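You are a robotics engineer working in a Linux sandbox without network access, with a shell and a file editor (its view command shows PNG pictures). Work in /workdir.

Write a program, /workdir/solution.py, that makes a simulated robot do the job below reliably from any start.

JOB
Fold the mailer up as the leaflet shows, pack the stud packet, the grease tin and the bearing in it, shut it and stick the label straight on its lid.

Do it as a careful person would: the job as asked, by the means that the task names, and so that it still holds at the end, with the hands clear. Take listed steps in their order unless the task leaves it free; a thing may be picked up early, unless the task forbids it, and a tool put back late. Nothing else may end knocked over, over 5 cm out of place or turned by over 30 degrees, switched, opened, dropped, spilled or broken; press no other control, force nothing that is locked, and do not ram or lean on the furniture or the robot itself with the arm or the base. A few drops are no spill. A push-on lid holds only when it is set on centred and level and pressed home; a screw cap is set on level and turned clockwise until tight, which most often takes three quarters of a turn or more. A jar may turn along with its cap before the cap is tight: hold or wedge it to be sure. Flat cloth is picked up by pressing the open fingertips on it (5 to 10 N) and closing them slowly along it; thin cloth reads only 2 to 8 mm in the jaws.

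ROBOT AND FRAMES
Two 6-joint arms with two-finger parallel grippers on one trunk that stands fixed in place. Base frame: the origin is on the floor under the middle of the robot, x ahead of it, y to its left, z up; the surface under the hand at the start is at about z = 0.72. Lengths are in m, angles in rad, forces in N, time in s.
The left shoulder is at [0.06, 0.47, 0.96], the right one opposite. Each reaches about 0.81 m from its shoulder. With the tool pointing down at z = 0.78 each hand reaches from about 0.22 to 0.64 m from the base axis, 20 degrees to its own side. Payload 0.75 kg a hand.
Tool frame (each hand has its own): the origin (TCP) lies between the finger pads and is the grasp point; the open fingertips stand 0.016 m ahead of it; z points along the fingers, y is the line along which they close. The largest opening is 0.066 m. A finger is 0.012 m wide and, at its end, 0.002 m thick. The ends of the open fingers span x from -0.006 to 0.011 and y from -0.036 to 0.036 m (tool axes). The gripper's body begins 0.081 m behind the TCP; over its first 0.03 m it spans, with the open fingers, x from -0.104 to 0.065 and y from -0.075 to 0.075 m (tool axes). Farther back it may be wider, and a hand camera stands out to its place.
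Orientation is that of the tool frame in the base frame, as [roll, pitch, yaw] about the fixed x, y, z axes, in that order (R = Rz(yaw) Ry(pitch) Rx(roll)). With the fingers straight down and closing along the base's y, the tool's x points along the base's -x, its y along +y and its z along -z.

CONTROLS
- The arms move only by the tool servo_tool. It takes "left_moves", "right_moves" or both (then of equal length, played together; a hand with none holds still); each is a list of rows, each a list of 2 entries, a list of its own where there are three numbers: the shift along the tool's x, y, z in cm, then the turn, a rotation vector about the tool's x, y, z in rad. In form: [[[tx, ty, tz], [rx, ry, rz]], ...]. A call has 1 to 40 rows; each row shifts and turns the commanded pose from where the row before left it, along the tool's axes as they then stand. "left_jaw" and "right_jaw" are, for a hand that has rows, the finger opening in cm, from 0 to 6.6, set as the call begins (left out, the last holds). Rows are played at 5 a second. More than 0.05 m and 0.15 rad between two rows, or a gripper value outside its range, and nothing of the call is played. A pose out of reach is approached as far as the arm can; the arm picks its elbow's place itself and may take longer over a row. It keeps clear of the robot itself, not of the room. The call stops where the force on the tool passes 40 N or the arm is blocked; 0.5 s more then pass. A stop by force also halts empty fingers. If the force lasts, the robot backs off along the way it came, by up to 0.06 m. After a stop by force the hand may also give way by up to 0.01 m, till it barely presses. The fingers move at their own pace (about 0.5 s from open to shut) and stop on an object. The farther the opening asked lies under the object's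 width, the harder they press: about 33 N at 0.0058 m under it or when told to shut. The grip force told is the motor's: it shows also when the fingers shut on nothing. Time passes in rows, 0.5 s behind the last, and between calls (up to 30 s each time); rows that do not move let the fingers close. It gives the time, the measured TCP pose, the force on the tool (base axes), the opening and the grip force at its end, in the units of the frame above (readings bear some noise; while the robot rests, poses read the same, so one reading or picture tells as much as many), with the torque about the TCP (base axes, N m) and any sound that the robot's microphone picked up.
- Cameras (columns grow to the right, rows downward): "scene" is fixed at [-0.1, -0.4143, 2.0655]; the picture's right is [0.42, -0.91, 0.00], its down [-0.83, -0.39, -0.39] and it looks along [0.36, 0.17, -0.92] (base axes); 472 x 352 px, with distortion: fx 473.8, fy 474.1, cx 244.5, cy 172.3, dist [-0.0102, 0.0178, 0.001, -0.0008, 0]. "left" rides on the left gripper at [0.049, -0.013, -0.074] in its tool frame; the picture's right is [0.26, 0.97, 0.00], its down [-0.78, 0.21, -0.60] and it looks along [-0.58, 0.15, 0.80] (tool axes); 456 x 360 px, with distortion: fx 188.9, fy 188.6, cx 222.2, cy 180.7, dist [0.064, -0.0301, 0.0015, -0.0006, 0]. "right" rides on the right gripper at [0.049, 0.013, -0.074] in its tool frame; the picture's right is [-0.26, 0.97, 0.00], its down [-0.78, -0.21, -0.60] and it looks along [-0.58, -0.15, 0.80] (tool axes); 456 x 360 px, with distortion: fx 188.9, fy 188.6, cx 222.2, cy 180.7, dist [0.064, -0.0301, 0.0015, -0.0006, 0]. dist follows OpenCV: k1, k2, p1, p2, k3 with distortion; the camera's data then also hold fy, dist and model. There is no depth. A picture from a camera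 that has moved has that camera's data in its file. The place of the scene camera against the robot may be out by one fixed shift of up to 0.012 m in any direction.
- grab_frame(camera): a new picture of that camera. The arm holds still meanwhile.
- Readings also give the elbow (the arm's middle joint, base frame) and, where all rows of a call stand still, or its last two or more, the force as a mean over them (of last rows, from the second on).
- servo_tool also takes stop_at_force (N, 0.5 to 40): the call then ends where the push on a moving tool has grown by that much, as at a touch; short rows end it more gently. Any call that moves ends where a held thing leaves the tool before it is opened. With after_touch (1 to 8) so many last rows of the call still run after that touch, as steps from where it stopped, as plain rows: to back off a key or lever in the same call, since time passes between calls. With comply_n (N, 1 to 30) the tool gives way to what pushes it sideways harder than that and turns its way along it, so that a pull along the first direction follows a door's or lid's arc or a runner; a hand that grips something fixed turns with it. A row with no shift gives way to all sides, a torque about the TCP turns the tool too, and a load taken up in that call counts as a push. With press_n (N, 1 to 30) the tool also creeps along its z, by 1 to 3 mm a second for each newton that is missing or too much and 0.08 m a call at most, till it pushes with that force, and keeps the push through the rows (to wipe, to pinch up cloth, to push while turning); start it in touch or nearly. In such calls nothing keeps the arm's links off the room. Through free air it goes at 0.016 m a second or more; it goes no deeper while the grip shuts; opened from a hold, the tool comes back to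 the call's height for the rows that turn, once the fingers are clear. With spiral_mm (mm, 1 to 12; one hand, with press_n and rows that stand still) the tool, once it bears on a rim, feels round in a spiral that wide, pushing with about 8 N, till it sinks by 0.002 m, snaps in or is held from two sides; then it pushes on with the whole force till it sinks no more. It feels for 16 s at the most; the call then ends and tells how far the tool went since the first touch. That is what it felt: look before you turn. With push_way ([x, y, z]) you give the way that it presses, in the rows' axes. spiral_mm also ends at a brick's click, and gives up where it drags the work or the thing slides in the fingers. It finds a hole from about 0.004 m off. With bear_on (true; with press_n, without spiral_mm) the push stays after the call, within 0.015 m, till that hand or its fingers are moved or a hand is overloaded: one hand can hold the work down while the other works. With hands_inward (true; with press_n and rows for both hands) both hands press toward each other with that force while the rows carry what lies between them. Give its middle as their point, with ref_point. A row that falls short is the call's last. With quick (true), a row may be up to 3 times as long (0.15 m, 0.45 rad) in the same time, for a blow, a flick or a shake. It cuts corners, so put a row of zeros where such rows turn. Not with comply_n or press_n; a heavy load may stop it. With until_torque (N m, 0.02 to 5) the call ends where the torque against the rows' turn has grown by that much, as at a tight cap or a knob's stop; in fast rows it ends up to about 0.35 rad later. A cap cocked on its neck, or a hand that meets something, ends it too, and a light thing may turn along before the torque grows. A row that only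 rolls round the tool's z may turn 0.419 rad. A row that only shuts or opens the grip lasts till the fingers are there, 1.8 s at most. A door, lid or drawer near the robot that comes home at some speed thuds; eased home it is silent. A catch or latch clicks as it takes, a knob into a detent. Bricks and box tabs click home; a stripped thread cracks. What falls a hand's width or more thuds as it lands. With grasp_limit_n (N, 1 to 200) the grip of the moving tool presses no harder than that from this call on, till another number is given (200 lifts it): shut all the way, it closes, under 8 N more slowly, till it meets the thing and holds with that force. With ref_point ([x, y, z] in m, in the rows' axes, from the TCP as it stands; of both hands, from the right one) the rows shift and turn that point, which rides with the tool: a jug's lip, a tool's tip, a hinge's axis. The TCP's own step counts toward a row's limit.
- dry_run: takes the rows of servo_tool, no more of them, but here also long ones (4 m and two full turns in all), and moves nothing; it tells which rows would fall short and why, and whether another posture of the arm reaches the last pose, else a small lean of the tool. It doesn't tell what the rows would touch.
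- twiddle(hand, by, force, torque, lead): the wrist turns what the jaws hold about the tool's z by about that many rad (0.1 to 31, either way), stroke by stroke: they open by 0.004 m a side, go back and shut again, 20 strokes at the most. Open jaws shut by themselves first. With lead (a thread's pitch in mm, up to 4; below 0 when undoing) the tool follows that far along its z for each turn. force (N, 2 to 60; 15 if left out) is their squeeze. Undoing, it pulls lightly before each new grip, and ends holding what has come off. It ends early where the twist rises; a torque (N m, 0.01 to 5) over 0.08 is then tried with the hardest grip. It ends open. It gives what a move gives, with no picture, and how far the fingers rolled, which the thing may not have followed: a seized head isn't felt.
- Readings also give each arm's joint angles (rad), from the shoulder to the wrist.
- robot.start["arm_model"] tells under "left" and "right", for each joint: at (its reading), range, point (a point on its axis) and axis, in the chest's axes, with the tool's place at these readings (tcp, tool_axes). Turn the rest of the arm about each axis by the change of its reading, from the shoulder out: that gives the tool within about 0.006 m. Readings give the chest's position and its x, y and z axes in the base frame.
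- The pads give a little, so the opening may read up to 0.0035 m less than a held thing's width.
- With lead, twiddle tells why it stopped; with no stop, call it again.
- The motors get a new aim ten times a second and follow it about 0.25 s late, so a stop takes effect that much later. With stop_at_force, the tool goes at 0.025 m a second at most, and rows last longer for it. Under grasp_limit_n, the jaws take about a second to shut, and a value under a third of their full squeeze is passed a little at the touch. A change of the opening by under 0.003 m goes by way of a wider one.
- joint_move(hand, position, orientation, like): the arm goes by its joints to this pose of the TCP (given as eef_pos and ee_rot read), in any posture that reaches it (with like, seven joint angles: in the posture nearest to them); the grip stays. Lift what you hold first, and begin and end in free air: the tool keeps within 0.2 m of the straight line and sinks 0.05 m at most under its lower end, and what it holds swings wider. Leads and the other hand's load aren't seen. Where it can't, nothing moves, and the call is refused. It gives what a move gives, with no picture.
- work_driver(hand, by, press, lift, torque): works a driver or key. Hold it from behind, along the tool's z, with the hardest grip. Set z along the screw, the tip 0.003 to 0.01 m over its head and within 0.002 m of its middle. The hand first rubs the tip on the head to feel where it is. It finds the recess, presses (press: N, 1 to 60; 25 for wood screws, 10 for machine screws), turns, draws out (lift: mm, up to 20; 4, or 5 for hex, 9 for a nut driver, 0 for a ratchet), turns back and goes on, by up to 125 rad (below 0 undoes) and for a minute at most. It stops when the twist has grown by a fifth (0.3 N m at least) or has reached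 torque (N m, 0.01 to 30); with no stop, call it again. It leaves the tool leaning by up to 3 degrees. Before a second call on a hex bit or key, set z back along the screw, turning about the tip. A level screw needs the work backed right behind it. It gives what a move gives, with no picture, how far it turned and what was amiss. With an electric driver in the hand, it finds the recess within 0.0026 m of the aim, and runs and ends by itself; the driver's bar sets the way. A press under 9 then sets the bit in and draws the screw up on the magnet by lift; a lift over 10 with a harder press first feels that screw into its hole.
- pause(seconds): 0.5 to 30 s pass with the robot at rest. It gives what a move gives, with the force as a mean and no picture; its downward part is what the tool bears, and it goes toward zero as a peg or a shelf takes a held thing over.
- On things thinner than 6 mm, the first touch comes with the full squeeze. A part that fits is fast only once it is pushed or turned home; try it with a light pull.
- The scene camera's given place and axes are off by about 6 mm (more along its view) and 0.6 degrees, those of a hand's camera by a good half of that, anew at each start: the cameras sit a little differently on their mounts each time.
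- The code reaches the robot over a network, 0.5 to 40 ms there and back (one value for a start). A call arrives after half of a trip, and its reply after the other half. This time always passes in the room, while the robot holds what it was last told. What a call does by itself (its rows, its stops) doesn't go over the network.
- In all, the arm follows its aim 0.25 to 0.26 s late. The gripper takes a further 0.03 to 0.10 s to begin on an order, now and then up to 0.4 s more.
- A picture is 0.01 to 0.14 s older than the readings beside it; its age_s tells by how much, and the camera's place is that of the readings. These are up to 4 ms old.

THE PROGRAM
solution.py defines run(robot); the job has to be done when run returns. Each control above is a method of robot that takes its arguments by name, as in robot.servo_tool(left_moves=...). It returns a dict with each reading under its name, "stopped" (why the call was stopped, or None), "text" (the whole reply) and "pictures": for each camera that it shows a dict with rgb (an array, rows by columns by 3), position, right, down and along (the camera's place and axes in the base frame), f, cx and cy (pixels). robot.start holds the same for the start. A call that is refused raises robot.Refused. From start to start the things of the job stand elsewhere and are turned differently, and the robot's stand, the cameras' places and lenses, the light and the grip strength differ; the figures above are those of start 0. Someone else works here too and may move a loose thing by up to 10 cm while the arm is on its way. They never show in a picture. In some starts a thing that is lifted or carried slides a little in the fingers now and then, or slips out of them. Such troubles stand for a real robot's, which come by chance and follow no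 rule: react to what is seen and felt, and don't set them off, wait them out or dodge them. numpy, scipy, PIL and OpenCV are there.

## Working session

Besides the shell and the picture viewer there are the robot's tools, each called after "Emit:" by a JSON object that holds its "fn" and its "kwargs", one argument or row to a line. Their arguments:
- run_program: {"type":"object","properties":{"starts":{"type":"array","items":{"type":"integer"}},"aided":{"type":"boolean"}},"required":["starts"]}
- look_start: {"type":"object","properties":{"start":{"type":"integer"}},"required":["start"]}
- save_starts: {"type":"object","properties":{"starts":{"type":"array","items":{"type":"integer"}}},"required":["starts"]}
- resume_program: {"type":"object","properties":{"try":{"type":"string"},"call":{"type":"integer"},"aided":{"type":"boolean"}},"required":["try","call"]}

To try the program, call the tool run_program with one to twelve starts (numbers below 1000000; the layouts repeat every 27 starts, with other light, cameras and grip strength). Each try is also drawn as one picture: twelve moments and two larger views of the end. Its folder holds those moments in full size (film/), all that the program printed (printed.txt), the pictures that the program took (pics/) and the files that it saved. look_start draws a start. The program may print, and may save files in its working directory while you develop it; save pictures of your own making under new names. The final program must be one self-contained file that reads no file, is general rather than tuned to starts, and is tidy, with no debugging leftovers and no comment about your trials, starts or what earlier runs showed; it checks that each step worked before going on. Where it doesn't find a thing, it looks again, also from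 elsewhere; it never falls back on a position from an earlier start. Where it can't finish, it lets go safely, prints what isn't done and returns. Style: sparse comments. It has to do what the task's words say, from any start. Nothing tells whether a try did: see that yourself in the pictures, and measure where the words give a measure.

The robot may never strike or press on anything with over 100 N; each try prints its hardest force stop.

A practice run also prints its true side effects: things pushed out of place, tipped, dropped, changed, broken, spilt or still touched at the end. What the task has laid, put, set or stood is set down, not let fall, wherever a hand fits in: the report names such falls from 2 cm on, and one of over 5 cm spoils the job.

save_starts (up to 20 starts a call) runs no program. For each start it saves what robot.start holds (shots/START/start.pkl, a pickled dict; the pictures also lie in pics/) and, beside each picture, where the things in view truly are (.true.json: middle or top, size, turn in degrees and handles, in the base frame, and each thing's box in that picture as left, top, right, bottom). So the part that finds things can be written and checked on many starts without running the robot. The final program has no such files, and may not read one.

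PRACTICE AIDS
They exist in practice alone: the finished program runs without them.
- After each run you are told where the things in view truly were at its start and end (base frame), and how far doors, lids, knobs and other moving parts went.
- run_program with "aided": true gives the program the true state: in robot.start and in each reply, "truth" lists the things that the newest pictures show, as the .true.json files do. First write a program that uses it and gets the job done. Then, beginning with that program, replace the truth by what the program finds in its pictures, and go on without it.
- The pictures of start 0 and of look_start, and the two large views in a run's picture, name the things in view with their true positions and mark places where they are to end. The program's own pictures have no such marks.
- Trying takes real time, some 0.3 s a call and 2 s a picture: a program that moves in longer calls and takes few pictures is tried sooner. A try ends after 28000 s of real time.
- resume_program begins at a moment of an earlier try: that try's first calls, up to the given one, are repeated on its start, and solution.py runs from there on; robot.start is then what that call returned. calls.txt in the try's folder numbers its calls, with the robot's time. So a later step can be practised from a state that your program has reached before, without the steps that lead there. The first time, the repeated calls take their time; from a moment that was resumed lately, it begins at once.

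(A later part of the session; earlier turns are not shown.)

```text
start 124: the program ran to its end; ended at 72 s after 59 calls; force stops 0; side effects: none; picture: runs/119_start124/film.png
truly, at the start (base frame, m): mailer middle [0.296, -0.129, 0.721], turned -111.0 degrees; stud packet middle [0.407, 0.161, 0.728], turned 57.0 degrees; mailer inside top [0.3, -0.131, 0.723], turned -111.0 degrees; grease tin middle [0.496, 0.121, 0.728], turned 176.0 degrees; bearing middle [0.561, 0.008, 0.728], turned 85.0 degrees; label middle [0.362, -0.501, 0.795], turned -84.0 degrees; mailer right back ear middle [0.333, -0.259, 0.721], turned to 0.0 degrees (shut 90.0, open 0.0); mailer right lid wing middle [0.412, -0.28, 0.721], turned to 0.0 degrees (shut 90.0, open 0.0); mailer right outer wall middle [0.254, -0.24, 0.721], turned to -0.0 degrees (shut 90.0, open 0.0); mailer right wall top middle [0.241, -0.272, 0.721], turned to -0.0 degrees (shut 90.0, open 0.0); mailer right inner wall middle [0.23, -0.303, 0.721], turned to -0.0 degrees (shut 90.0, open 0.0); mailer back wall middle [0.373, -0.159, 0.721], turned to -0.0 degrees (shut 90.0, open 0.0); mailer lid middle [0.448, -0.188, 0.721], turned to -0.0 degrees (shut 90.0, open 0.0); label feeder middle [0.407, -0.496, 0.757], turned -84.0 degrees; mailer left inner wall middle [0.363, 0.044, 0.721], turned to -0.0 degrees (shut 90.0, open 0.0); mailer tuck flap middle [0.519, -0.215, 0.721], turned to -0.0 degrees (shut 90.0, open 0.0)
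truly, at the end (base frame, m): mailer middle [0.296, -0.129, 0.721], turned -111.0 degrees; stud packet middle [0.407, 0.161, 0.728], turned 57.0 degrees; mailer inside top [0.3, -0.131, 0.723], turned -111.0 degrees; grease tin middle [0.496, 0.121, 0.728], turned 176.0 degrees; bearing middle [0.561, 0.008, 0.728], turned 85.0 degrees; label middle [0.362, -0.501, 0.795], turned -84.0 degrees; mailer back wall middle [0.373, -0.159, 0.721], turned to -0.0 degrees (shut 90.0, open 0.0); mailer lid middle [0.448, -0.188, 0.721], turned to -0.0 degrees (shut 90.0, open 0.0); mailer right back ear middle [0.333, -0.259, 0.721], turned to 0.0 degrees (shut 90.0, open 0.0); mailer right lid wing middle [0.412, -0.28, 0.721], turned to 0.0 degrees (shut 90.0, open 0.0); mailer right outer wall middle [0.254, -0.24, 0.721], turned to -0.0 degrees (shut 90.0, open 0.0); mailer left back ear middle [0.41, -0.058, 0.721], turned to 0.0 degrees (shut 90.0, open 0.0); mailer left lid wing middle [0.483, -0.095, 0.721], turned to 0.0 degrees (shut 90.0, open 0.0); mailer tuck flap middle [0.519, -0.215, 0.721], turned to -0.0 degrees (shut 90.0, open 0.0); mailer left inner wall middle [0.363, 0.044, 0.721], turned to -0.0 degrees (shut 90.0, open 0.0); mailer right wall top middle [0.241, -0.272, 0.721], turned to -0.0 degrees (shut 90.0, open 0.0)
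truly, parts that move: mailer right back ear turns from 90 (shut) to 0 (open) degrees: 0 at the start, 0 to 0 on the way, 0 at the end; mailer right lid wing turns from 90 (shut) to 0 (open) degrees: 0 at the start, 0 to 0 on the way, 0 at the end; mailer right outer wall turns from 90 (shut) to 0 (open) degrees: -0 at the start, -0 to -0 on the way, -0 at the end; mailer right wall top turns from 90 (shut) to 0 (open) degrees: -0 at the start, -0 to -0 on the way, -0 at the end; mailer right inner wall turns from 90 (shut) to 0 (open) degrees: -0 at the start, -0 to -0 on the way, -0 at the end; mailer back wall turns from 90 (shut) to 0 (open) degrees: -0 at the start, -0 to -0 on the way, -0 at the end; mailer lid turns from 90 (shut) to 0 (open) degrees: -0 at the start, -0 to -0 on the way, -0 at the end; mailer left inner wall turns from 90 (shut) to 0 (open) degrees: -0 at the start, -0 to -0 on the way, -0 at the end
Not done: making room, folding, packing, shutting, labelling (the label wasn't found).

start 125: the program ran to its end; ended at 1203 s after 657 calls; force stops 0; side effects: none; picture: runs/119_start125/film.png
truly, at the start (base frame, m): mailer middle [0.369, -0.2, 0.721], turned -89.0 degrees; stud packet middle [0.451, 0.027, 0.728], turned 17.0 degrees; mailer inside top [0.373, -0.2, 0.723], turned -89.0 degrees; grease tin middle [0.234, 0.06, 0.728], turned -100.0 degrees; bearing middle [0.361, 0.221, 0.728], turned -126.0 degrees; label middle [0.313, -0.519, 0.795], turned -108.0 degrees; mailer right outer wall middle [0.372, -0.319, 0.721], turned to -0.0 degrees (shut 90.0, open 0.0); mailer right wall top middle [0.372, -0.353, 0.721], turned to -0.0 degrees (shut 90.0, open 0.0); mailer right front ear middle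 [0.291, -0.309, 0.721], turned to -0.0 degrees (shut 90.0, open 0.0); mailer right back ear middle [0.452, -0.306, 0.721], turned to 0.0 degrees (shut 90.0, open 0.0); mailer right inner wall middle [0.373, -0.386, 0.721], turned to -0.0 degrees (shut 90.0, open 0.0); mailer front wall middle [0.288, -0.201, 0.721], turned to 0.0 degrees (shut 90.0, open 0.0); mailer back wall middle [0.452, -0.198, 0.721], turned to -0.0 degrees (shut 90.0, open 0.0); mailer right lid wing middle [0.534, -0.296, 0.721], turned to 0.0 degrees (shut 90.0, open 0.0); mailer lid middle [0.532, -0.197, 0.721], turned to -0.0 degrees (shut 90.0, open 0.0); label feeder middle [0.357, -0.533, 0.757], turned -108.0 degrees
truly, at the end (base frame, m): mailer middle [0.347, 0.049, 0.721], turned -86.0 degrees; label middle [0.349, 0.028, 0.782], turned -86.0 degrees; mailer right wall top middle [0.353, -0.036, 0.783], turned to 90.4 degrees (shut 90.0, open 0.0); mailer left wall top middle [0.34, 0.134, 0.782], turned to 90.8 degrees (shut 90.0, open 0.0); mailer right outer wall middle [0.354, -0.039, 0.752], turned to 89.5 degrees (shut 90.0, open 0.0); mailer right lid wing middle [0.354, -0.026, 0.758], turned to 94.8 degrees (shut 90.0, open 0.0); mailer right inner wall middle [0.353, -0.032, 0.753], turned to 88.9 degrees (shut 90.0, open 0.0); mailer left outer wall middle [0.34, 0.137, 0.752], turned to 89.5 degrees (shut 90.0, open 0.0); mailer left lid wing middle [0.342, 0.124, 0.758], turned to 94.6 degrees (shut 90.0, open 0.0); mailer left inner wall middle [0.341, 0.13, 0.753], turned to 88.5 degrees (shut 90.0, open 0.0); mailer lid middle [0.347, 0.049, 0.78], turned to 91.4 degrees (shut 90.0, open 0.0); mailer back wall middle [0.398, 0.053, 0.752], turned to 91.2 degrees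 (shut 90.0, open 0.0); mailer tuck flap middle [0.298, 0.045, 0.751], turned to 88.2 degrees (shut 90.0, open 0.0); mailer front wall middle [0.295, 0.045, 0.752], turned to 89.1 degrees (shut 90.0, open 0.0); spacer bush middle [0.308, 0.45, 0.731], turned -90.0 degrees; punch plate middle [0.208, 0.46, 0.746], turned -90.0 degrees
truly, parts that move: mailer right outer wall turns from 90 (shut) to 0 (open) degrees: -0 at the start, -3.7 to 90.5 on the way, 89.5 at the end; mailer right wall top turns from 90 (shut) to 0 (open) degrees: -0 at the start, -1.1 to 97.6 on the way, 90.4 at the end; mailer right front ear turns from 90 (shut) to 0 (open) degrees: -0 at the start, -12.3 to 172 on the way, 89.5 at the end; mailer right back ear turns from 90 (shut) to 0 (open) degrees: 0 at the start, -4.4 to 161.5 on the way, 89.5 at the end; mailer right inner wall turns from 90 (shut) to 0 (open) degrees: -0 at the start, -0 to 109.6 on the way, 88.9 at the end; mailer front wall turns from 90 (shut) to 0 (open) degrees: 0 at the start, 0 to 140.8 on the way, 89.1 at the end; mailer back wall turns from 90 (shut) to 0 (open) degrees: -0 at the start, -0.1 to 91.3 on the way, 91.2 at the end; mailer right lid wing turns from 90 (shut) to 0 (open) degrees: 0 at the start, -11.1 to 172 on the way, 94.8 at the end

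start 126: the program ran to its end; ended at 1268 s after 692 calls; force stops 0; side effects: none; picture: runs/119_start126/film.png
truly, at the start (base frame, m): mailer middle [0.274, -0.11, 0.721], turned -110.0 degrees; stud packet middle [0.51, 0.053, 0.728], turned 8.0 degrees; mailer inside top [0.278, -0.112, 0.723], turned -110.0 degrees; grease tin middle [0.42, 0.308, 0.728], turned -88.0 degrees; bearing middle [0.242, 0.115, 0.728], turned 168.0 degrees; label middle [0.233, -0.448, 0.795], turned -99.0 degrees; mailer left inner wall middle [0.339, 0.064, 0.721], turned to -0.0 degrees (shut 90.0, open 0.0); mailer left wall top middle [0.328, 0.033, 0.721], turned to -0.0 degrees (shut 90.0, open 0.0); mailer left outer wall middle [0.316, 0.001, 0.721], turned to -0.0 degrees (shut 90.0, open 0.0); mailer left back ear middle [0.387, -0.038, 0.721], turned to 0.0 degrees (shut 90.0, open 0.0); mailer left lid wing middle [0.461, -0.074, 0.721], turned to 0.0 degrees (shut 90.0, open 0.0); mailer left front ear middle [0.237, 0.019, 0.721], turned to -0.0 degrees (shut 90.0, open 0.0); mailer back wall middle [0.351, -0.139, 0.721], turned to -0.0 degrees (shut 90.0, open 0.0); mailer right back ear middle [0.312, -0.239, 0.721], turned to 0.0 degrees (shut 90.0, open 0.0); mailer right outer wall middle [0.233, -0.222, 0.721], turned to -0.0 degrees (shut 90.0, open 0.0); mailer lid middle [0.427, -0.167, 0.721], turned to -0.0 degrees (shut 90.0, open 0.0)
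truly, at the end (base frame, m): mailer middle [0.348, 0.056, 0.721], turned -84.0 degrees; label middle [0.349, 0.035, 0.782], turned 96.0 degrees; mailer right wall top middle [0.356, -0.029, 0.782], turned to 90.8 degrees (shut 90.0, open 0.0); mailer left wall top middle [0.339, 0.141, 0.782], turned to 91.3 degrees (shut 90.0, open 0.0); mailer right outer wall middle [0.356, -0.032, 0.752], turned to 89.5 degrees (shut 90.0, open 0.0); mailer right lid wing middle [0.356, -0.019, 0.758], turned to 93.6 degrees (shut 90.0, open 0.0); mailer right inner wall middle [0.355, -0.025, 0.753], turned to 88.5 degrees (shut 90.0, open 0.0); mailer left outer wall middle [0.339, 0.144, 0.752], turned to 89.5 degrees (shut 90.0, open 0.0); mailer left lid wing middle [0.342, 0.131, 0.758], turned to 93.8 degrees (shut 90.0, open 0.0); mailer left inner wall middle [0.34, 0.137, 0.753], turned to 88.0 degrees (shut 90.0, open 0.0); mailer lid middle [0.348, 0.056, 0.78], turned to 91.7 degrees (shut 90.0, open 0.0); staking punch middle [0.443, 0.436, 0.757], turned -90.0 degrees; mailer back wall middle [0.398, 0.061, 0.752], turned to 90.9 degrees (shut 90.0, open 0.0); mailer tuck flap middle [0.299, 0.051, 0.751], turned to 87.8 degrees (shut 90.0, open 0.0); mailer front wall middle [0.296, 0.051, 0.752], turned to 88.7 degrees (shut 90.0, open 0.0); spacer bush middle [0.358, 0.5, 0.731], turned -90.0 degrees
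truly, parts that move: mailer left inner wall turns from 90 (shut) to 0 (open) degrees: -0 at the start, -0 to 104.8 on the way, 88 at the end; mailer left wall top turns from 90 (shut) to 0 (open) degrees: -0 at the start, -0.3 to 98.3 on the way, 91.3 at the end; mailer left outer wall turns from 90 (shut) to 0 (open) degrees: -0 at the start, -0.1 to 90.6 on the way, 89.5 at the end; mailer left back ear turns from 90 (shut) to 0 (open) degrees: 0 at the start, -5.6 to 163.1 on the way, 89.5 at the end; mailer left lid wing turns from 90 (shut) to 0 (open) degrees: 0 at the start, -13 to 172 on the way, 93.8 at the end; mailer left front ear turns from 90 (shut) to 0 (open) degrees: -0 at the start, -13.8 to 172 on the way, 89.4 at the end; mailer back wall turns from 90 (shut) to 0 (open) degrees: -0 at the start, -0 to 91.3 on the way, 90.9 at the end; mailer right back ear turns from 90 (shut) to 0 (open) degrees: 0 at the start, -5.6 to 157 on the way, 89.5 at the end

start 127: the program ran to its end; ended at 1225 s after 672 calls; force stops 0; side effects: none; picture: runs/119_start127/film.png
truly, at the start (base frame, m): mailer middle [0.261, -0.099, 0.721], turned -85.0 degrees; stud packet middle [0.309, 0.208, 0.728], turned 60.0 degrees; mailer inside top [0.265, -0.099, 0.723], turned -85.0 degrees; grease tin middle [0.416, 0.288, 0.728], turned 113.0 degrees; bearing middle [0.429, 0.097, 0.728], turned 108.0 degrees; label middle [0.381, -0.372, 0.795], turned -126.0 degrees; mailer left back ear middle [0.333, 0.014, 0.721], turned to 0.0 degrees (shut 90.0, open 0.0); mailer left inner wall middle [0.247, 0.086, 0.721], turned to -0.0 degrees (shut 90.0, open 0.0); mailer left wall top middle [0.249, 0.053, 0.721], turned to -0.0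 degrees (shut 90.0, open 0.0); mailer left lid wing middle [0.415, 0.012, 0.721], turned to 0.0 degrees (shut 90.0, open 0.0); mailer left outer wall middle [0.252, 0.019, 0.721], turned to -0.0 degrees (shut 90.0, open 0.0); mailer back wall middle [0.343, -0.093, 0.721], turned to -0.0 degrees (shut 90.0, open 0.0); mailer right back ear middle [0.35, -0.2, 0.721], turned to 0.0 degrees (shut 90.0, open 0.0); mailer right outer wall middle [0.27, -0.218, 0.721], turned to -0.0 degrees (shut 90.0, open 0.0); mailer lid middle [0.423, -0.086, 0.721], turned to -0.0 degrees (shut 90.0, open 0.0); mailer right lid wing middle [0.431, -0.186, 0.721], turned to 0.0 degrees (shut 90.0, open 0.0)
truly, at the end (base frame, m): label middle [0.347, 0.034, 0.782], turned -86.0 degrees; mailer right wall top middle [0.351, -0.03, 0.782], turned to 94.5 degrees (shut 90.0, open 0.0); mailer left wall top middle [0.341, 0.14, 0.783], turned to 88.5 degrees (shut 90.0, open 0.0); mailer right outer wall middle [0.352, -0.034, 0.752], turned to 89.6 degrees (shut 90.0, open 0.0); mailer right lid wing middle [0.352, -0.021, 0.758], turned to 94.0 degrees (shut 90.0, open 0.0); mailer right inner wall middle [0.351, -0.027, 0.752], turned to 84.8 degrees (shut 90.0, open 0.0); mailer left inner wall middle [0.341, 0.136, 0.753], turned to 90.8 degrees (shut 90.0, open 0.0); mailer lid middle [0.346, 0.055, 0.78], turned to 91.4 degrees (shut 90.0, open 0.0); mailer back wall middle [0.397, 0.058, 0.752], turned to 91.2 degrees (shut 90.0, open 0.0); mailer tuck flap middle [0.297, 0.052, 0.751], turned to 88.2 degrees (shut 90.0, open 0.0); mailer front wall middle [0.294, 0.052, 0.752], turned to 89.1 degrees (shut 90.0, open 0.0); label feeder middle [0.418, -0.398, 0.757], turned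 -127.0 degrees; spacer bush middle [0.358, 0.5, 0.731], turned -90.0 degrees; punch plate middle [0.258, 0.51, 0.746], turned -90.0 degrees; spacer bush middle [0.358, 0.57, 0.731], turned -90.0 degrees; leaflet middle [0.615, -0.505, 0.863], turned -91.0 degrees
truly, parts that move: mailer left back ear turns from 90 (shut) to 0 (open) degrees: 0 at the start, -5 to 165 on the way, 89.5 at the end; mailer left inner wall turns from 90 (shut) to 0 (open) degrees: -0 at the start, -0 to 115.9 on the way, 90.8 at the end; mailer left wall top turns from 90 (shut) to 0 (open) degrees: -0 at the start, -1.6 to 90.6 on the way, 88.5 at the end; mailer left lid wing turns from 90 (shut) to 0 (open) degrees: 0 at the start, -17.4 to 172 on the way, 94.9 at the end; mailer left outer wall turns from 90 (shut) to 0 (open) degrees: -0 at the start, -0.1 to 90.8 on the way, 89.5 at the end; mailer back wall turns from 90 (shut) to 0 (open) degrees: -0 at the start, -0 to 91.3 on the way, 91.2 at the end; mailer right back ear turns from 90 (shut) to 0 (open) degrees: 0 at the start, -5 to 157.5 on the way, 89.5 at the end; mailer right outer wall turns from 90 (shut) to 0 (open) degrees: -0 at the start, -1.7 to 90.5 on the way, 89.6 at the end

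start 128: the program ran to its end; ended at 1216 s after 663 calls; force stops 0; side effects: none; picture: runs/119_start128/film.png
truly, at the start (base frame, m): mailer middle [0.312, -0.093, 0.721], turned -106.0 degrees; stud packet middle [0.539, 0.233, 0.728], turned 145.0 degrees; mailer inside top [0.315, -0.094, 0.723], turned -106.0 degrees; grease tin middle [0.222, 0.139, 0.728], turned 31.0 degrees; bearing middle [0.398, 0.243, 0.728], turned -99.0 degrees; label middle [0.38, -0.383, 0.795], turned -105.0 degrees; mailer back wall middle [0.391, -0.116, 0.721], turned to -0.0 degrees (shut 90.0, open 0.0); mailer right back ear middle [0.36, -0.219, 0.721], turned to 0.0 degrees (shut 90.0, open 0.0); mailer right outer wall middle [0.279, -0.208, 0.721], turned to -0.0 degrees (shut 90.0, open 0.0); mailer front wall middle [0.233, -0.071, 0.721], turned to 0.0 degrees (shut 90.0, open 0.0); mailer left inner wall middle [0.363, 0.085, 0.721], turned to -0.0 degrees (shut 90.0, open 0.0); mailer right wall top middle [0.27, -0.24, 0.721], turned to -0.0 degrees (shut 90.0, open 0.0); mailer left wall top middle [0.354, 0.054, 0.721], turned to -0.0 degrees (shut 90.0, open 0.0); mailer right front ear middle [0.205, -0.175, 0.721], turned to -0.0 degrees (shut 90.0, open 0.0); mailer lid middle [0.468, -0.138, 0.721], turned to -0.0 degrees (shut 90.0, open 0.0); mailer left back ear middle [0.419, -0.012, 0.721], turned to 0.0 degrees (shut 90.0, open 0.0)
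truly, at the end (base frame, m): mailer middle [0.347, 0.048, 0.721], turned -85.0 degrees; label middle [0.348, 0.026, 0.782], turned -85.0 degrees; mailer right wall top middle [0.355, -0.037, 0.783], turned to 88.3 degrees (shut 90.0, open 0.0); mailer left wall top middle [0.339, 0.133, 0.783], turned to 87.1 degrees (shut 90.0, open 0.0); mailer right outer wall middle [0.355, -0.04, 0.752], turned to 89.5 degrees (shut 90.0, open 0.0); mailer right lid wing middle [0.355, -0.027, 0.758], turned to 94.5 degrees (shut 90.0, open 0.0); mailer right inner wall middle [0.354, -0.033, 0.753], turned to 91.0 degrees (shut 90.0, open 0.0); mailer left outer wall middle [0.338, 0.136, 0.752], turned to 89.5 degrees (shut 90.0, open 0.0); mailer left lid wing middle [0.341, 0.124, 0.758], turned to 93.3 degrees (shut 90.0, open 0.0); mailer left inner wall middle [0.339, 0.129, 0.753], turned to 92.2 degrees (shut 90.0, open 0.0); mailer lid middle [0.347, 0.048, 0.78], turned to 91.4 degrees (shut 90.0, open 0.0); mailer back wall middle [0.397, 0.053, 0.752], turned to 91.3 degrees (shut 90.0, open 0.0); mailer tuck flap middle [0.298, 0.044, 0.751], turned to 88.2 degrees (shut 90.0, open 0.0); mailer front wall middle [0.295, 0.043, 0.752], turned to 89.1 degrees (shut 90.0, open 0.0); label feeder middle [0.424, -0.394, 0.757], turned -106.0 degrees; spacer bush middle [0.358, 0.5, 0.731], turned -90.0 degrees
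truly, parts that move: mailer back wall turns from 90 (shut) to 0 (open) degrees: -0 at the start, -0 to 91.3 on the way, 91.3 at the end; mailer right back ear turns from 90 (shut) to 0 (open) degrees: 0 at the start, -5.4 to 162.4 on the way, 89.5 at the end; mailer right outer wall turns from 90 (shut) to 0 (open) degrees: -0 at the start, -1.6 to 90.4 on the way, 89.5 at the end; mailer front wall turns from 90 (shut) to 0 (open) degrees: 0 at the start, 0 to 141.3 on the way, 89.1 at the end; mailer left inner wall turns from 90 (shut) to 0 (open) degrees: -0 at the start, -0 to 113.7 on the way, 92.2 at the end; mailer right wall top turns from 90 (shut) to 0 (open) degrees: -0 at the start, -0.5 to 97.5 on the way, 88.3 at the end; mailer left wall top turns from 90 (shut) to 0 (open) degrees: -0 at the start, -0.9 to 91.3 on the way, 87.1 at the end; mailer right front ear turns from 90 (shut) to 0 (open) degrees: -0 at the start, -13.4 to 172 on the way, 89.5 at the end

start 129: the program ran to its end; ended at 1222 s after 658 calls; force stops 0; side effects: none; picture: runs/119_start129/film.png
truly, at the start (base frame, m): mailer middle [0.258, -0.075, 0.721], turned -103.0 degrees; stud packet middle [0.277, 0.275, 0.728], turned 90.0 degrees; mailer inside top [0.262, -0.076, 0.723], turned -103.0 degrees; grease tin middle [0.48, 0.131, 0.728], turned 3.0 degrees; bearing middle [0.392, 0.319, 0.728], turned 155.0 degrees; label middle [0.228, -0.466, 0.795], turned -53.0 degrees; mailer left inner wall middle [0.3, 0.106, 0.721], turned to -0.0 degrees (shut 90.0, open 0.0); mailer right back ear middle [0.312, -0.198, 0.721], turned to 0.0 degrees (shut 90.0, open 0.0); mailer left wall top middle [0.292, 0.073, 0.721], turned to -0.0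 degrees (shut 90.0, open 0.0); mailer back wall middle [0.338, -0.094, 0.721], turned to -0.0 degrees (shut 90.0, open 0.0); mailer right lid wing middle [0.393, -0.209, 0.721], turned to 0.0 degrees (shut 90.0, open 0.0); mailer right outer wall middle [0.231, -0.191, 0.721], turned to -0.0 degrees (shut 90.0, open 0.0); mailer right wall top middle [0.223, -0.224, 0.721], turned to -0.0 degrees (shut 90.0, open 0.0); mailer left outer wall middle [0.285, 0.04, 0.721], turned to -0.0 degrees (shut 90.0, open 0.0); mailer lid middle [0.416, -0.112, 0.721], turned to -0.0 degrees (shut 90.0, open 0.0); mailer left back ear middle [0.36, 0.011, 0.721], turned to 0.0 degrees (shut 90.0, open 0.0)
truly, at the end (base frame, m): label middle [0.347, 0.031, 0.782], turned -87.0 degrees; mailer right wall top middle [0.349, -0.031, 0.783], turned to 87.9 degrees (shut 90.0, open 0.0); mailer left wall top middle [0.34, 0.139, 0.782], turned to 91.0 degrees (shut 90.0, open 0.0); mailer right outer wall middle [0.349, -0.034, 0.752], turned to 89.5 degrees (shut 90.0, open 0.0); mailer right lid wing middle [0.35, -0.022, 0.758], turned to 93.2 degrees (shut 90.0, open 0.0); mailer right inner wall middle [0.349, -0.027, 0.753], turned to 91.4 degrees (shut 90.0, open 0.0); mailer left lid wing middle [0.342, 0.129, 0.758], turned to 94.9 degrees (shut 90.0, open 0.0); mailer left inner wall middle [0.341, 0.135, 0.753], turned to 88.4 degrees (shut 90.0, open 0.0); mailer lid middle [0.345, 0.054, 0.78], turned to 91.5 degrees (shut 90.0, open 0.0); mailer back wall middle [0.396, 0.057, 0.752], turned to 91.2 degrees (shut 90.0, open 0.0); mailer tuck flap middle [0.296, 0.051, 0.751], turned to 88.1 degrees (shut 90.0, open 0.0); mailer front wall middle [0.293, 0.051, 0.752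], turned to 88.7 degrees (shut 90.0, open 0.0); spacer bush middle [0.308, 0.55, 0.731], turned -90.0 degrees; label feeder middle [0.264, -0.439, 0.757], turned -54.0 degrees; leaflet middle [0.549, -0.477, 0.863], turned -88.0 degrees; punch plate middle [0.208, 0.56, 0.746], turned -90.0 degrees
truly, parts that move: mailer left inner wall turns from 90 (shut) to 0 (open) degrees: -0 at the start, -0 to 107.5 on the way, 88.4 at the end; mailer right back ear turns from 90 (shut) to 0 (open) degrees: 0 at the start, -4.6 to 156.8 on the way, 89.5 at the end; mailer left wall top turns from 90 (shut) to 0 (open) degrees: -0 at the start, -1.2 to 94.1 on the way, 91 at the end; mailer back wall turns from 90 (shut) to 0 (open) degrees: -0 at the start, -0.1 to 91.3 on the way, 91.2 at the end; mailer right lid wing turns from 90 (shut) to 0 (open) degrees: 0 at the start, -6.2 to 172 on the way, 93.2 at the end; mailer right outer wall turns from 90 (shut) to 0 (open) degrees: -0 at the start, -4.5 to 90.5 on the way, 89.5 at the end; mailer right wall top turns from 90 (shut) to 0 (open) degrees: -0 at the start, -0.7 to 98 on the way, 87.9 at the end; mailer left outer wall turns from 90 (shut) to 0 (open) degrees: -0 at the start, -0.1 to 90.7 on the way, 89.5 at the end

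start 130: the program ran to its end; ended at 1190 s after 641 calls; force stops 0; side effects: none; picture: runs/119_start130/film.png
truly, at the start (base frame, m): mailer middle [0.319, -0.09, 0.721], turned -89.0 degrees; stud packet middle [0.438, 0.133, 0.728], turned 145.0 degrees; mailer inside top [0.323, -0.09, 0.723], turned -89.0 degrees; grease tin middle [0.585, 0.159, 0.728], turned -128.0 degrees; bearing middle [0.259, 0.166, 0.728], turned 17.0 degrees; label middle [0.275, -0.468, 0.795], turned -79.0 degrees; mailer left inner wall middle [0.315, 0.096, 0.721], turned to -0.0 degrees (shut 90.0, open 0.0); mailer left wall top middle [0.316, 0.063, 0.721], turned to -0.0 degrees (shut 90.0, open 0.0); mailer left outer wall middle [0.317, 0.029, 0.721], turned to -0.0 degrees (shut 90.0, open 0.0); mailer right back ear middle [0.402, -0.196, 0.721], turned to 0.0 degrees (shut 90.0, open 0.0); mailer left back ear middle [0.397, 0.019, 0.721], turned to 0.0 degrees (shut 90.0, open 0.0); mailer right outer wall middle [0.322, -0.209, 0.721], turned to -0.0 degrees (shut 90.0, open 0.0); mailer back wall middle [0.401, -0.088, 0.721], turned to -0.0 degrees (shut 90.0, open 0.0); mailer right wall top middle [0.322, -0.243, 0.721], turned to -0.0 degrees (shut 90.0, open 0.0); mailer left front ear middle [0.236, 0.016, 0.721], turned to -0.0 degrees (shut 90.0, open 0.0); mailer right lid wing middle [0.484, -0.186, 0.721], turned to 0.0 degrees (shut 90.0, open 0.0)
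truly, at the end (base frame, m): label middle [0.349, 0.031, 0.782], turned -87.0 degrees; mailer right wall top middle [0.352, -0.032, 0.783], turned to 86.7 degrees (shut 90.0, open 0.0); mailer left wall top middle [0.343, 0.138, 0.783], turned to 88.3 degrees (shut 90.0, open 0.0); mailer right outer wall middle [0.352, -0.036, 0.752], turned to 89.6 degrees (shut 90.0, open 0.0); mailer right lid wing middle [0.353, -0.022, 0.758], turned to 94.9 degrees (shut 90.0, open 0.0); mailer right inner wall middle [0.352, -0.028, 0.753], turned to 92.6 degrees (shut 90.0, open 0.0); mailer left lid wing middle [0.345, 0.128, 0.758], turned to 94.8 degrees (shut 90.0, open 0.0); mailer left inner wall middle [0.343, 0.134, 0.753], turned to 91.0 degrees (shut 90.0, open 0.0); mailer lid middle [0.348, 0.053, 0.78], turned to 91.4 degrees (shut 90.0, open 0.0); mailer back wall middle [0.398, 0.056, 0.752], turned to 91.2 degrees (shut 90.0, open 0.0); mailer tuck flap middle [0.299, 0.05, 0.751], turned to 88.1 degrees (shut 90.0, open 0.0); mailer front wall middle [0.295, 0.05, 0.752], turned to 88.7 degrees (shut 90.0, open 0.0); spacer bush middle [0.358, 0.5, 0.731], turned -90.0 degrees; punch plate middle [0.258, 0.51, 0.746], turned -90.0 degrees; label feeder middle [0.319, -0.459, 0.757], turned -80.0 degrees; spacer bush middle [0.358, 0.57, 0.731], turned -90.0 degrees
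truly, parts that move: mailer left inner wall turns from 90 (shut) to 0 (open) degrees: -0 at the start, -0 to 110.2 on the way, 91 at the end; mailer left wall top turns from 90 (shut) to 0 (open) degrees: -0 at the start, -0.6 to 92.6 on the way, 88.3 at the end; mailer left outer wall turns from 90 (shut) to 0 (open) degrees: -0 at the start, -0.1 to 90.6 on the way, 89.5 at the end; mailer right back ear turns from 90 (shut) to 0 (open) degrees: 0 at the start, -4.6 to 160.7 on the way, 89.5 at the end; mailer left back ear turns from 90 (shut) to 0 (open) degrees: 0 at the start, -4.6 to 161.9 on the way, 89.5 at the end; mailer right outer wall turns from 90 (shut) to 0 (open) degrees: -0 at the start, -4.1 to 90.5 on the way, 89.6 at the end; mailer back wall turns from 90 (shut) to 0 (open) degrees: -0 at the start, -0 to 91.3 on the way, 91.2 at the end; mailer right wall top turns from 90 (shut) to 0 (open) degrees: -0 at the start, -0.3 to 98 on the way, 86.7 at the end

start 131: the program ran to its end; ended at 1215 s after 664 calls; force stops 0; side effects: none; picture: runs/119_start131/film.png
truly, at the start (base frame, m): mailer middle [0.274, -0.126, 0.721], turned -106.0 degrees; stud packet middle [0.275, 0.254, 0.728], turned 13.0 degrees; mailer inside top [0.278, -0.128, 0.723], turned -106.0 degrees; grease tin middle [0.466, 0.143, 0.728], turned -34.0 degrees; bearing middle [0.38, 0.15, 0.728], turned -147.0 degrees; label middle [0.339, -0.402, 0.795], turned -120.0 degrees; mailer left inner wall middle [0.327, 0.052, 0.721], turned to -0.0 degrees (shut 90.0, open 0.0); mailer left wall top middle [0.318, 0.02, 0.721], turned to -0.0 degrees (shut 90.0, open 0.0); mailer left outer wall middle [0.308, -0.012, 0.721], turned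 to -0.0 degrees (shut 90.0, open 0.0); mailer left back ear middle [0.382, -0.046, 0.721], turned to 0.0 degrees (shut 90.0, open 0.0); mailer left front ear middle [0.228, -0.001, 0.721], turned to -0.0 degrees (shut 90.0, open 0.0); mailer right lid wing middle [0.402, -0.268, 0.721], turned to 0.0 degrees (shut 90.0, open 0.0); mailer lid middle [0.43, -0.172, 0.721], turned to -0.0 degrees (shut 90.0, open 0.0); mailer right back ear middle [0.321, -0.252, 0.721], turned to 0.0 degrees (shut 90.0, open 0.0); mailer back wall middle [0.353, -0.15, 0.721], turned to -0.0 degrees (shut 90.0, open 0.0); mailer tuck flap middle [0.504, -0.194, 0.721], turned to -0.0 degrees (shut 90.0, open 0.0)
truly, at the end (base frame, m): label middle [0.348, 0.029, 0.782], turned -91.0 degrees; mailer right wall top middle [0.345, -0.036, 0.783], turned to 88.3 degrees (shut 90.0, open 0.0); mailer left wall top middle [0.348, 0.135, 0.783], turned to 88.4 degrees (shut 90.0, open 0.0); mailer right outer wall middle [0.345, -0.039, 0.752], turned to 89.5 degrees (shut 90.0, open 0.0); mailer right lid wing middle [0.347, -0.026, 0.758], turned to 94.6 degrees (shut 90.0, open 0.0); mailer right inner wall middle [0.345, -0.032, 0.753], turned to 91.1 degrees (shut 90.0, open 0.0); mailer left inner wall middle [0.348, 0.131, 0.753], turned to 90.9 degrees (shut 90.0, open 0.0); mailer lid middle [0.347, 0.049, 0.78], turned to 91.6 degrees (shut 90.0, open 0.0); mailer back wall middle [0.397, 0.049, 0.752], turned to 91.1 degrees (shut 90.0, open 0.0); mailer tuck flap middle [0.298, 0.05, 0.751], turned to 87.9 degrees (shut 90.0, open 0.0); mailer front wall middle [0.294, 0.05, 0.752], turned to 88.5 degrees (shut 90.0, open 0.0); spacer bush middle [0.308, 0.5, 0.731], turned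 -90.0 degrees; label feeder middle [0.378, -0.423, 0.757], turned -121.0 degrees; punch plate middle [0.208, 0.51, 0.746], turned -90.0 degrees; spacer bush middle [0.308, 0.57, 0.731], turned -90.0 degrees; leaflet middle [0.563, -0.509, 0.863], turned -88.0 degrees
truly, parts that move: mailer left inner wall turns from 90 (shut) to 0 (open) degrees: -0 at the start, -0 to 110.9 on the way, 90.9 at the end; mailer left wall top turns from 90 (shut) to 0 (open) degrees: -0 at the start, -0 to 93.1 on the way, 88.4 at the end; mailer left outer wall turns from 90 (shut) to 0 (open) degrees: -0 at the start, -0.6 to 90.5 on the way, 89.5 at the end; mailer left back ear turns from 90 (shut) to 0 (open) degrees: 0 at the start, -4.5 to 163.4 on the way, 89.5 at the end; mailer left front ear turns from 90 (shut) to 0 (open) degrees: -0 at the start, -9.3 to 172 on the way, 89.4 at the end; mailer right lid wing turns from 90 (shut) to 0 (open) degrees: 0 at the start, -5.1 to 172 on the way, 94.6 at the end; mailer lid turns from 90 (shut) to 0 (open) degrees: -0 at the start, -3.2 to 91.6 on the way, 91.6 at the end; mailer right back ear turns from 90 (shut) to 0 (open) degrees: 0 at the start, -4.5 to 153.2 on the way, 89.5 at the end

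start 134: the program ran to its end; ended at 1206 s after 667 calls; force stops 0; side effects: none; picture: runs/119_start134/film.png
truly, at the start (base frame, m): mailer middle [0.263, -0.113, 0.721], turned -96.0 degrees; stud packet middle [0.523, 0.064, 0.728], turned -93.0 degrees; mailer inside top [0.267, -0.113, 0.723], turned -96.0 degrees; grease tin middle [0.322, 0.217, 0.728], turned -59.0 degrees; bearing middle [0.452, 0.058, 0.728], turned 53.0 degrees; label middle [0.287, -0.48, 0.795], turned -115.0 degrees; mailer right lid wing middle [0.414, -0.228, 0.721], turned to 0.0 degrees (shut 90.0, open 0.0); mailer right back ear middle [0.332, -0.228, 0.721], turned to 0.0 degrees (shut 90.0, open 0.0); mailer left wall top middle [0.279, 0.039, 0.721], turned to -0.0 degrees (shut 90.0, open 0.0); mailer left inner wall middle [0.282, 0.072, 0.721], turned to -0.0 degrees (shut 90.0, open 0.0); mailer right wall top middle [0.247, -0.265, 0.721], turned to -0.0 degrees (shut 90.0, open 0.0); mailer right inner wall middle [0.244, -0.297, 0.721], turned to -0.0 degrees (shut 90.0, open 0.0); mailer left outer wall middle [0.275, 0.006, 0.721], turned to -0.0 degrees (shut 90.0, open 0.0); mailer right outer wall middle [0.251, -0.231, 0.721], turned to -0.0 degrees (shut 90.0, open 0.0); mailer left back ear middle [0.354, -0.014, 0.721], turned to 0.0 degrees (shut 90.0, open 0.0); label feeder middle [0.328, -0.499, 0.757], turned -115.0 degrees
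truly, at the end (base frame, m): label middle [0.347, 0.028, 0.782], turned -89.0 degrees; mailer right wall top middle [0.349, -0.036, 0.783], turned to 89.7 degrees (shut 90.0, open 0.0); mailer left wall top middle [0.344, 0.134, 0.783], turned to 89.8 degrees (shut 90.0, open 0.0); mailer right outer wall middle [0.349, -0.039, 0.752], turned to 89.5 degrees (shut 90.0, open 0.0); mailer right lid wing middle [0.35, -0.026, 0.758], turned to 94.5 degrees (shut 90.0, open 0.0); mailer right inner wall middle [0.349, -0.032, 0.753], turned to 89.6 degrees (shut 90.0, open 0.0); mailer left outer wall middle [0.344, 0.138, 0.752], turned to 89.5 degrees (shut 90.0, open 0.0); mailer left lid wing middle [0.346, 0.125, 0.758], turned to 94.2 degrees (shut 90.0, open 0.0); mailer left inner wall middle [0.344, 0.131, 0.753], turned to 89.6 degrees (shut 90.0, open 0.0); mailer lid middle [0.347, 0.049, 0.78], turned to 91.5 degrees (shut 90.0, open 0.0); mailer back wall middle [0.397, 0.051, 0.752], turned to 91.2 degrees (shut 90.0, open 0.0); mailer tuck flap middle [0.298, 0.048, 0.751], turned to 88.1 degrees (shut 90.0, open 0.0); mailer front wall middle [0.295, 0.048, 0.752], turned to 89.0 degrees (shut 90.0, open 0.0); spacer bush middle [0.358, 0.5, 0.731], turned -90.0 degrees; punch plate middle [0.258, 0.51, 0.746], turned -90.0 degrees; spacer bush middle [0.358, 0.57, 0.731], turned -90.0 degrees
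truly, parts that move: mailer right lid wing turns from 90 (shut) to 0 (open) degrees: 0 at the start, -7.4 to 172 on the way, 94.5 at the end; mailer right back ear turns from 90 (shut) to 0 (open) degrees: 0 at the start, -4.8 to 159.2 on the way, 89.5 at the end; mailer left wall top turns from 90 (shut) to 0 (open) degrees: -0 at the start, -0.4 to 94 on the way, 89.8 at the end; mailer left inner wall turns from 90 (shut) to 0 (open) degrees: -0 at the start, -0 to 115.3 on the way, 89.6 at the end; mailer right wall top turns from 90 (shut) to 0 (open) degrees: -0 at the start, -0.4 to 98.4 on the way, 89.7 at the end; mailer right inner wall turns from 90 (shut) to 0 (open) degrees: -0 at the start, -0 to 108.9 on the way, 89.6 at the end; mailer left outer wall turns from 90 (shut) to 0 (open) degrees: -0 at the start, -0.5 to 90.7 on the way, 89.5 at the end; mailer right outer wall turns from 90 (shut) to 0 (open) degrees: -0 at the start, -3.6 to 90.4 on the way, 89.5 at the end
```

```bash
cd /workdir; cat src/f_label.py; ls runs/119_start124/pics | tail -30; tail -30 runs/119_start124/calls.txt; grep -c joint_move runs/119_*/calls.txt
```

```text
from e_pack import *

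LABEL_VIEWS = [(270, -400, 260), (270, -500, 260), (350, -330, 230), (350, -560, 230), (230, -450, 220)]
LABEL_U, LABEL_V, LID_Z = 20, -1, 62
LABEL_JAW = 18
FEEDER = np.vstack([grid(range(-60, 61, 2), range(-14, 10, 2), z).reshape(-1, 3) for z in (0, -4, -8)])


def label_pinch(v, lean, tilt):
    """A pinch from the right on the label's front or back corner, with the hand tilted toward its middle."""
    square = full((16, v, 1, -lean, 0, -90 * np.sign(v)))
    return swung(square, square[:3], pose_frame(square)[:3, 1], tilt)


def facing(place, v):
    """The label's place, taken the way round that puts its free end at v."""
    return place + (0, 0, 180 * (v > 0))


class Labeller(Bench):
    label_hold, pinches = None, ()

    def find_label(self):
        self.survey(["label"], LABEL_VIEWS, (STAND_X, 490), (-680, -200))

    def measure_label(self):
        """The height of the label on the feeder, with its place seen from close above."""
        for _ in range(4):
            before = self.things["label"]
            self.travel(self.right, placed(before, (0, -10, 150, 0, 0, 90)))
            shot, = self.shoot(self.right)
            if not self.notice_again(shot, "label"):
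                self.find_label()
                continue
            self.things["label"], height, share = fit_label(shot, self.things["label"], frame(HEIGHTS["label"] * Z))
            if share > 0.6 and np.abs(self.things["label"] - before).max() < 20:
                return HEIGHTS["label"] + height
        raise Failed("the label wasn't seen clearly")

    def label_grasp(self, height):
        """The figures of a pinch that fits between the feeder and the robot's body, and is unlike those that have missed."""
        label, options = self.things["label"], []
        points = np.r_[carry(flat(*label), FEEDER), STAND[np.abs(STAND[:, 1] - label[1]) < 200] - height * Z]
        for v, lean, tilt in product((-28, -30, -32, 28, 30, 32), range(30, 51, 5), range(0, 30, 5)):
            room = min(6, *(clearance(placed(facing(label, v), shifted(label_pinch(v, lean, tilt), u)), points, LABEL_JAW) for u in (0, 10)))
            if room > 0:
                cost = tilt / 15 + abs(v) / 10 + 4 * (v > 0) + 3 * self.pinches.count((v > 0, tilt))
                options.append((cost - room - min(room, 2) - lean / 4.5, v, lean, tilt))
        way = [(10, 0, height + z) for z in range(46, -5, -10)] + [(0, 0, height), (0, 0, height + 15)]
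        for margin, (_, v, lean, tilt) in product((10, 5, 0), sorted(options)[:40]):
            with suppress(Failed):
                if self.admits(self.right, [placed(facing(label, v) - (margin, 0, 0), shifted(label_pinch(v, lean, tilt), *by)) for by in way]):
                    self.pinches += ((v > 0, tilt),)
                    return v, lean, tilt
        raise Failed("the label can't be reached")

    def peel(self):
        """Take the label off the feeder. Tells the figures of the pinch with which it then slopes by 20 degrees."""
        right, height = self.right, self.measure_label()
        v, lean, tilt = self.label_grasp(height)
        place, pinch = facing(self.things["label"], v), raised(label_pinch(v, lean, tilt), height)
        self.go(right, [shifted(pinch, 10, -v / 6, 70), shifted(pinch, 10, 0, 16)], 12, LABEL_JAW, place=place)
        self.settle(right, 1.5)
        self.go(right, shifted(pinch, 10), 4, place=place)
        self.settle(right, 1)
        self.go(right, pinch, 3, place=place)
        self.settle(right, 3, 2)
        self.grip(right, 0)
        self.go(right, raised(pinch, 15), 2, place=place)
        self.go(right, [shifted(pinch, 0, -v / 4, 40), shifted(label_pinch(v, 50, tilt), 0, -v / 3, height + 80)], 3.5, place=place)
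        return v, 70, tilt

    def label_on(self, plane):
        """The place of the peeled label on a plane in the mailer's axes, by the left camera."""
        shot, = self.shoot(self.left)
        plane = flat(*self.mailer.place) @ plane
        score, place = spot(shot, "peeled label", (-30, 30), (-30, 30), plane)
        return fit_label(shot, place, plane)[0] if score > 0.5 else None

    def lay_label(self):
        left, right = self.arms
        self.label_hold = self.label_hold or self.peel()
        laying = shifted(label_pinch(*self.label_hold), LABEL_U - 1, LABEL_V, LID_Z - 1)
        self.go(right, shifted(laying, 170, 0, 110), 15, 0)
        self.work({right: [raised(laying, 60), raised(laying, 24)], left: (60, 0, 130, -6, 0, 180)}, 12)
        self.settle(right, 1)
        error = self.label_on(frame((LABEL_U, LABEL_V, LID_Z + 15), turn(-V * np.radians(24))))
        if error is None:
            self.label_hold = None
            raise Failed("the label isn't in the fingers")
        laying = swung(shifted(laying, 2 - error[0], -error[1]), (LABEL_U, LABEL_V, 0), Z, -error[2])
        self.go(right, raised(laying, 20), 4)
        pin = full((8 - LABEL_U, LABEL_V, LID_Z, -25, 0, 180))
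        self.go(right, raised(laying, 8), 2)
        self.go(left, raised(pin, 30), jaw=48)
        self.go(left, [pin, pushing(pin, 0, 0, -9)], 4)
        self.go(right, raised(laying, 11), jaw=8)
        self.go(right, shifted(laying, 25, 0, 11), 2)
        self.go(right, [shifted(laying, 50, 0, 40), shifted(laying, 150, 0, 90)])
        self.go(left, raised(pin, 15), 5)

    def press_label(self):
        for u in (-17, 0, 17):
            dab = full((-LABEL_U - u, LABEL_V, LID_Z, -12, 0, 180))
            for opening in (0, 32, 62):
                self.go(self.left, raised(dab, 14), jaw=opening)
                self.go(self.left, [dab] + [pushing(dab, 0, 0, -8)] * 5 + [dab, raised(dab, 14)], 5)

    def label_error(self):
        self.travel(self.left, placed(self.mailer.place, mirrored((10, 0, 140, -12, 0, 180))))
        return self.label_on(frame((LABEL_U, LABEL_V, LID_Z)))

    def label(self):
        self.achieve("the label isn't on the lid", self.lay_label, lambda: self.label_error() is not None, 5)
        self.press_label()
        error = self.label_error()
        if error is None or np.any(np.abs(error) > (10, 10, 5)):
            raise Failed("the label isn't straight on the lid")
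021_left.json
021_left.png
022_right.json
022_right.png
025_left.json
025_left.png
026_right.json
026_right.png
030_left.json
030_left.png
031_right.json
031_right.png
035_left.json
035_left.png
036_right.json
036_right.png
039_left.json
039_left.png
040_right.json
040_right.png
044_right.json
044_right.png
047_right.json
047_right.png
051_right.json
051_right.png
054_right.json
054_right.png
058_right.json
058_right.png
30 32.7 s grab_frame
31 32.8 s grab_frame
32 35.7 s servo_tool
33 36.6 s servo_tool
34 36.6 s grab_frame
35 36.6 s grab_frame
36 46.0 s servo_tool
37 47.0 s servo_tool
38 47.0 s grab_frame
39 49.2 s servo_tool
40 50.1 s servo_tool
41 50.1 s grab_frame
42 53.0 s servo_tool
43 53.9 s servo_tool
44 53.9 s grab_frame
45 57.0 s servo_tool
46 57.9 s servo_tool
47 57.9 s grab_frame
48 60.7 s servo_tool
49 61.6 s servo_tool
50 61.6 s grab_frame
51 62.9 s servo_tool
52 63.6 s servo_tool
53 64.3 s servo_tool
54 65.0 s servo_tool
55 65.7 s joint_move
56 66.6 s servo_tool
57 67.3 s servo_tool
58 68.1 s joint_move
59 71.6 s servo_tool
runs/119_start121/calls.txt:4
runs/119_start122/calls.txt:6
runs/119_start123/calls.txt:4
runs/119_start124/calls.txt:4
runs/119_start125/calls.txt:4
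runs/119_start126/calls.txt:4
runs/119_start127/calls.txt:4
runs/119_start128/calls.txt:6
runs/119_start129/calls.txt:4
runs/119_start130/calls.txt:4
runs/119_start131/calls.txt:4
runs/119_start134/calls.txt:4
```

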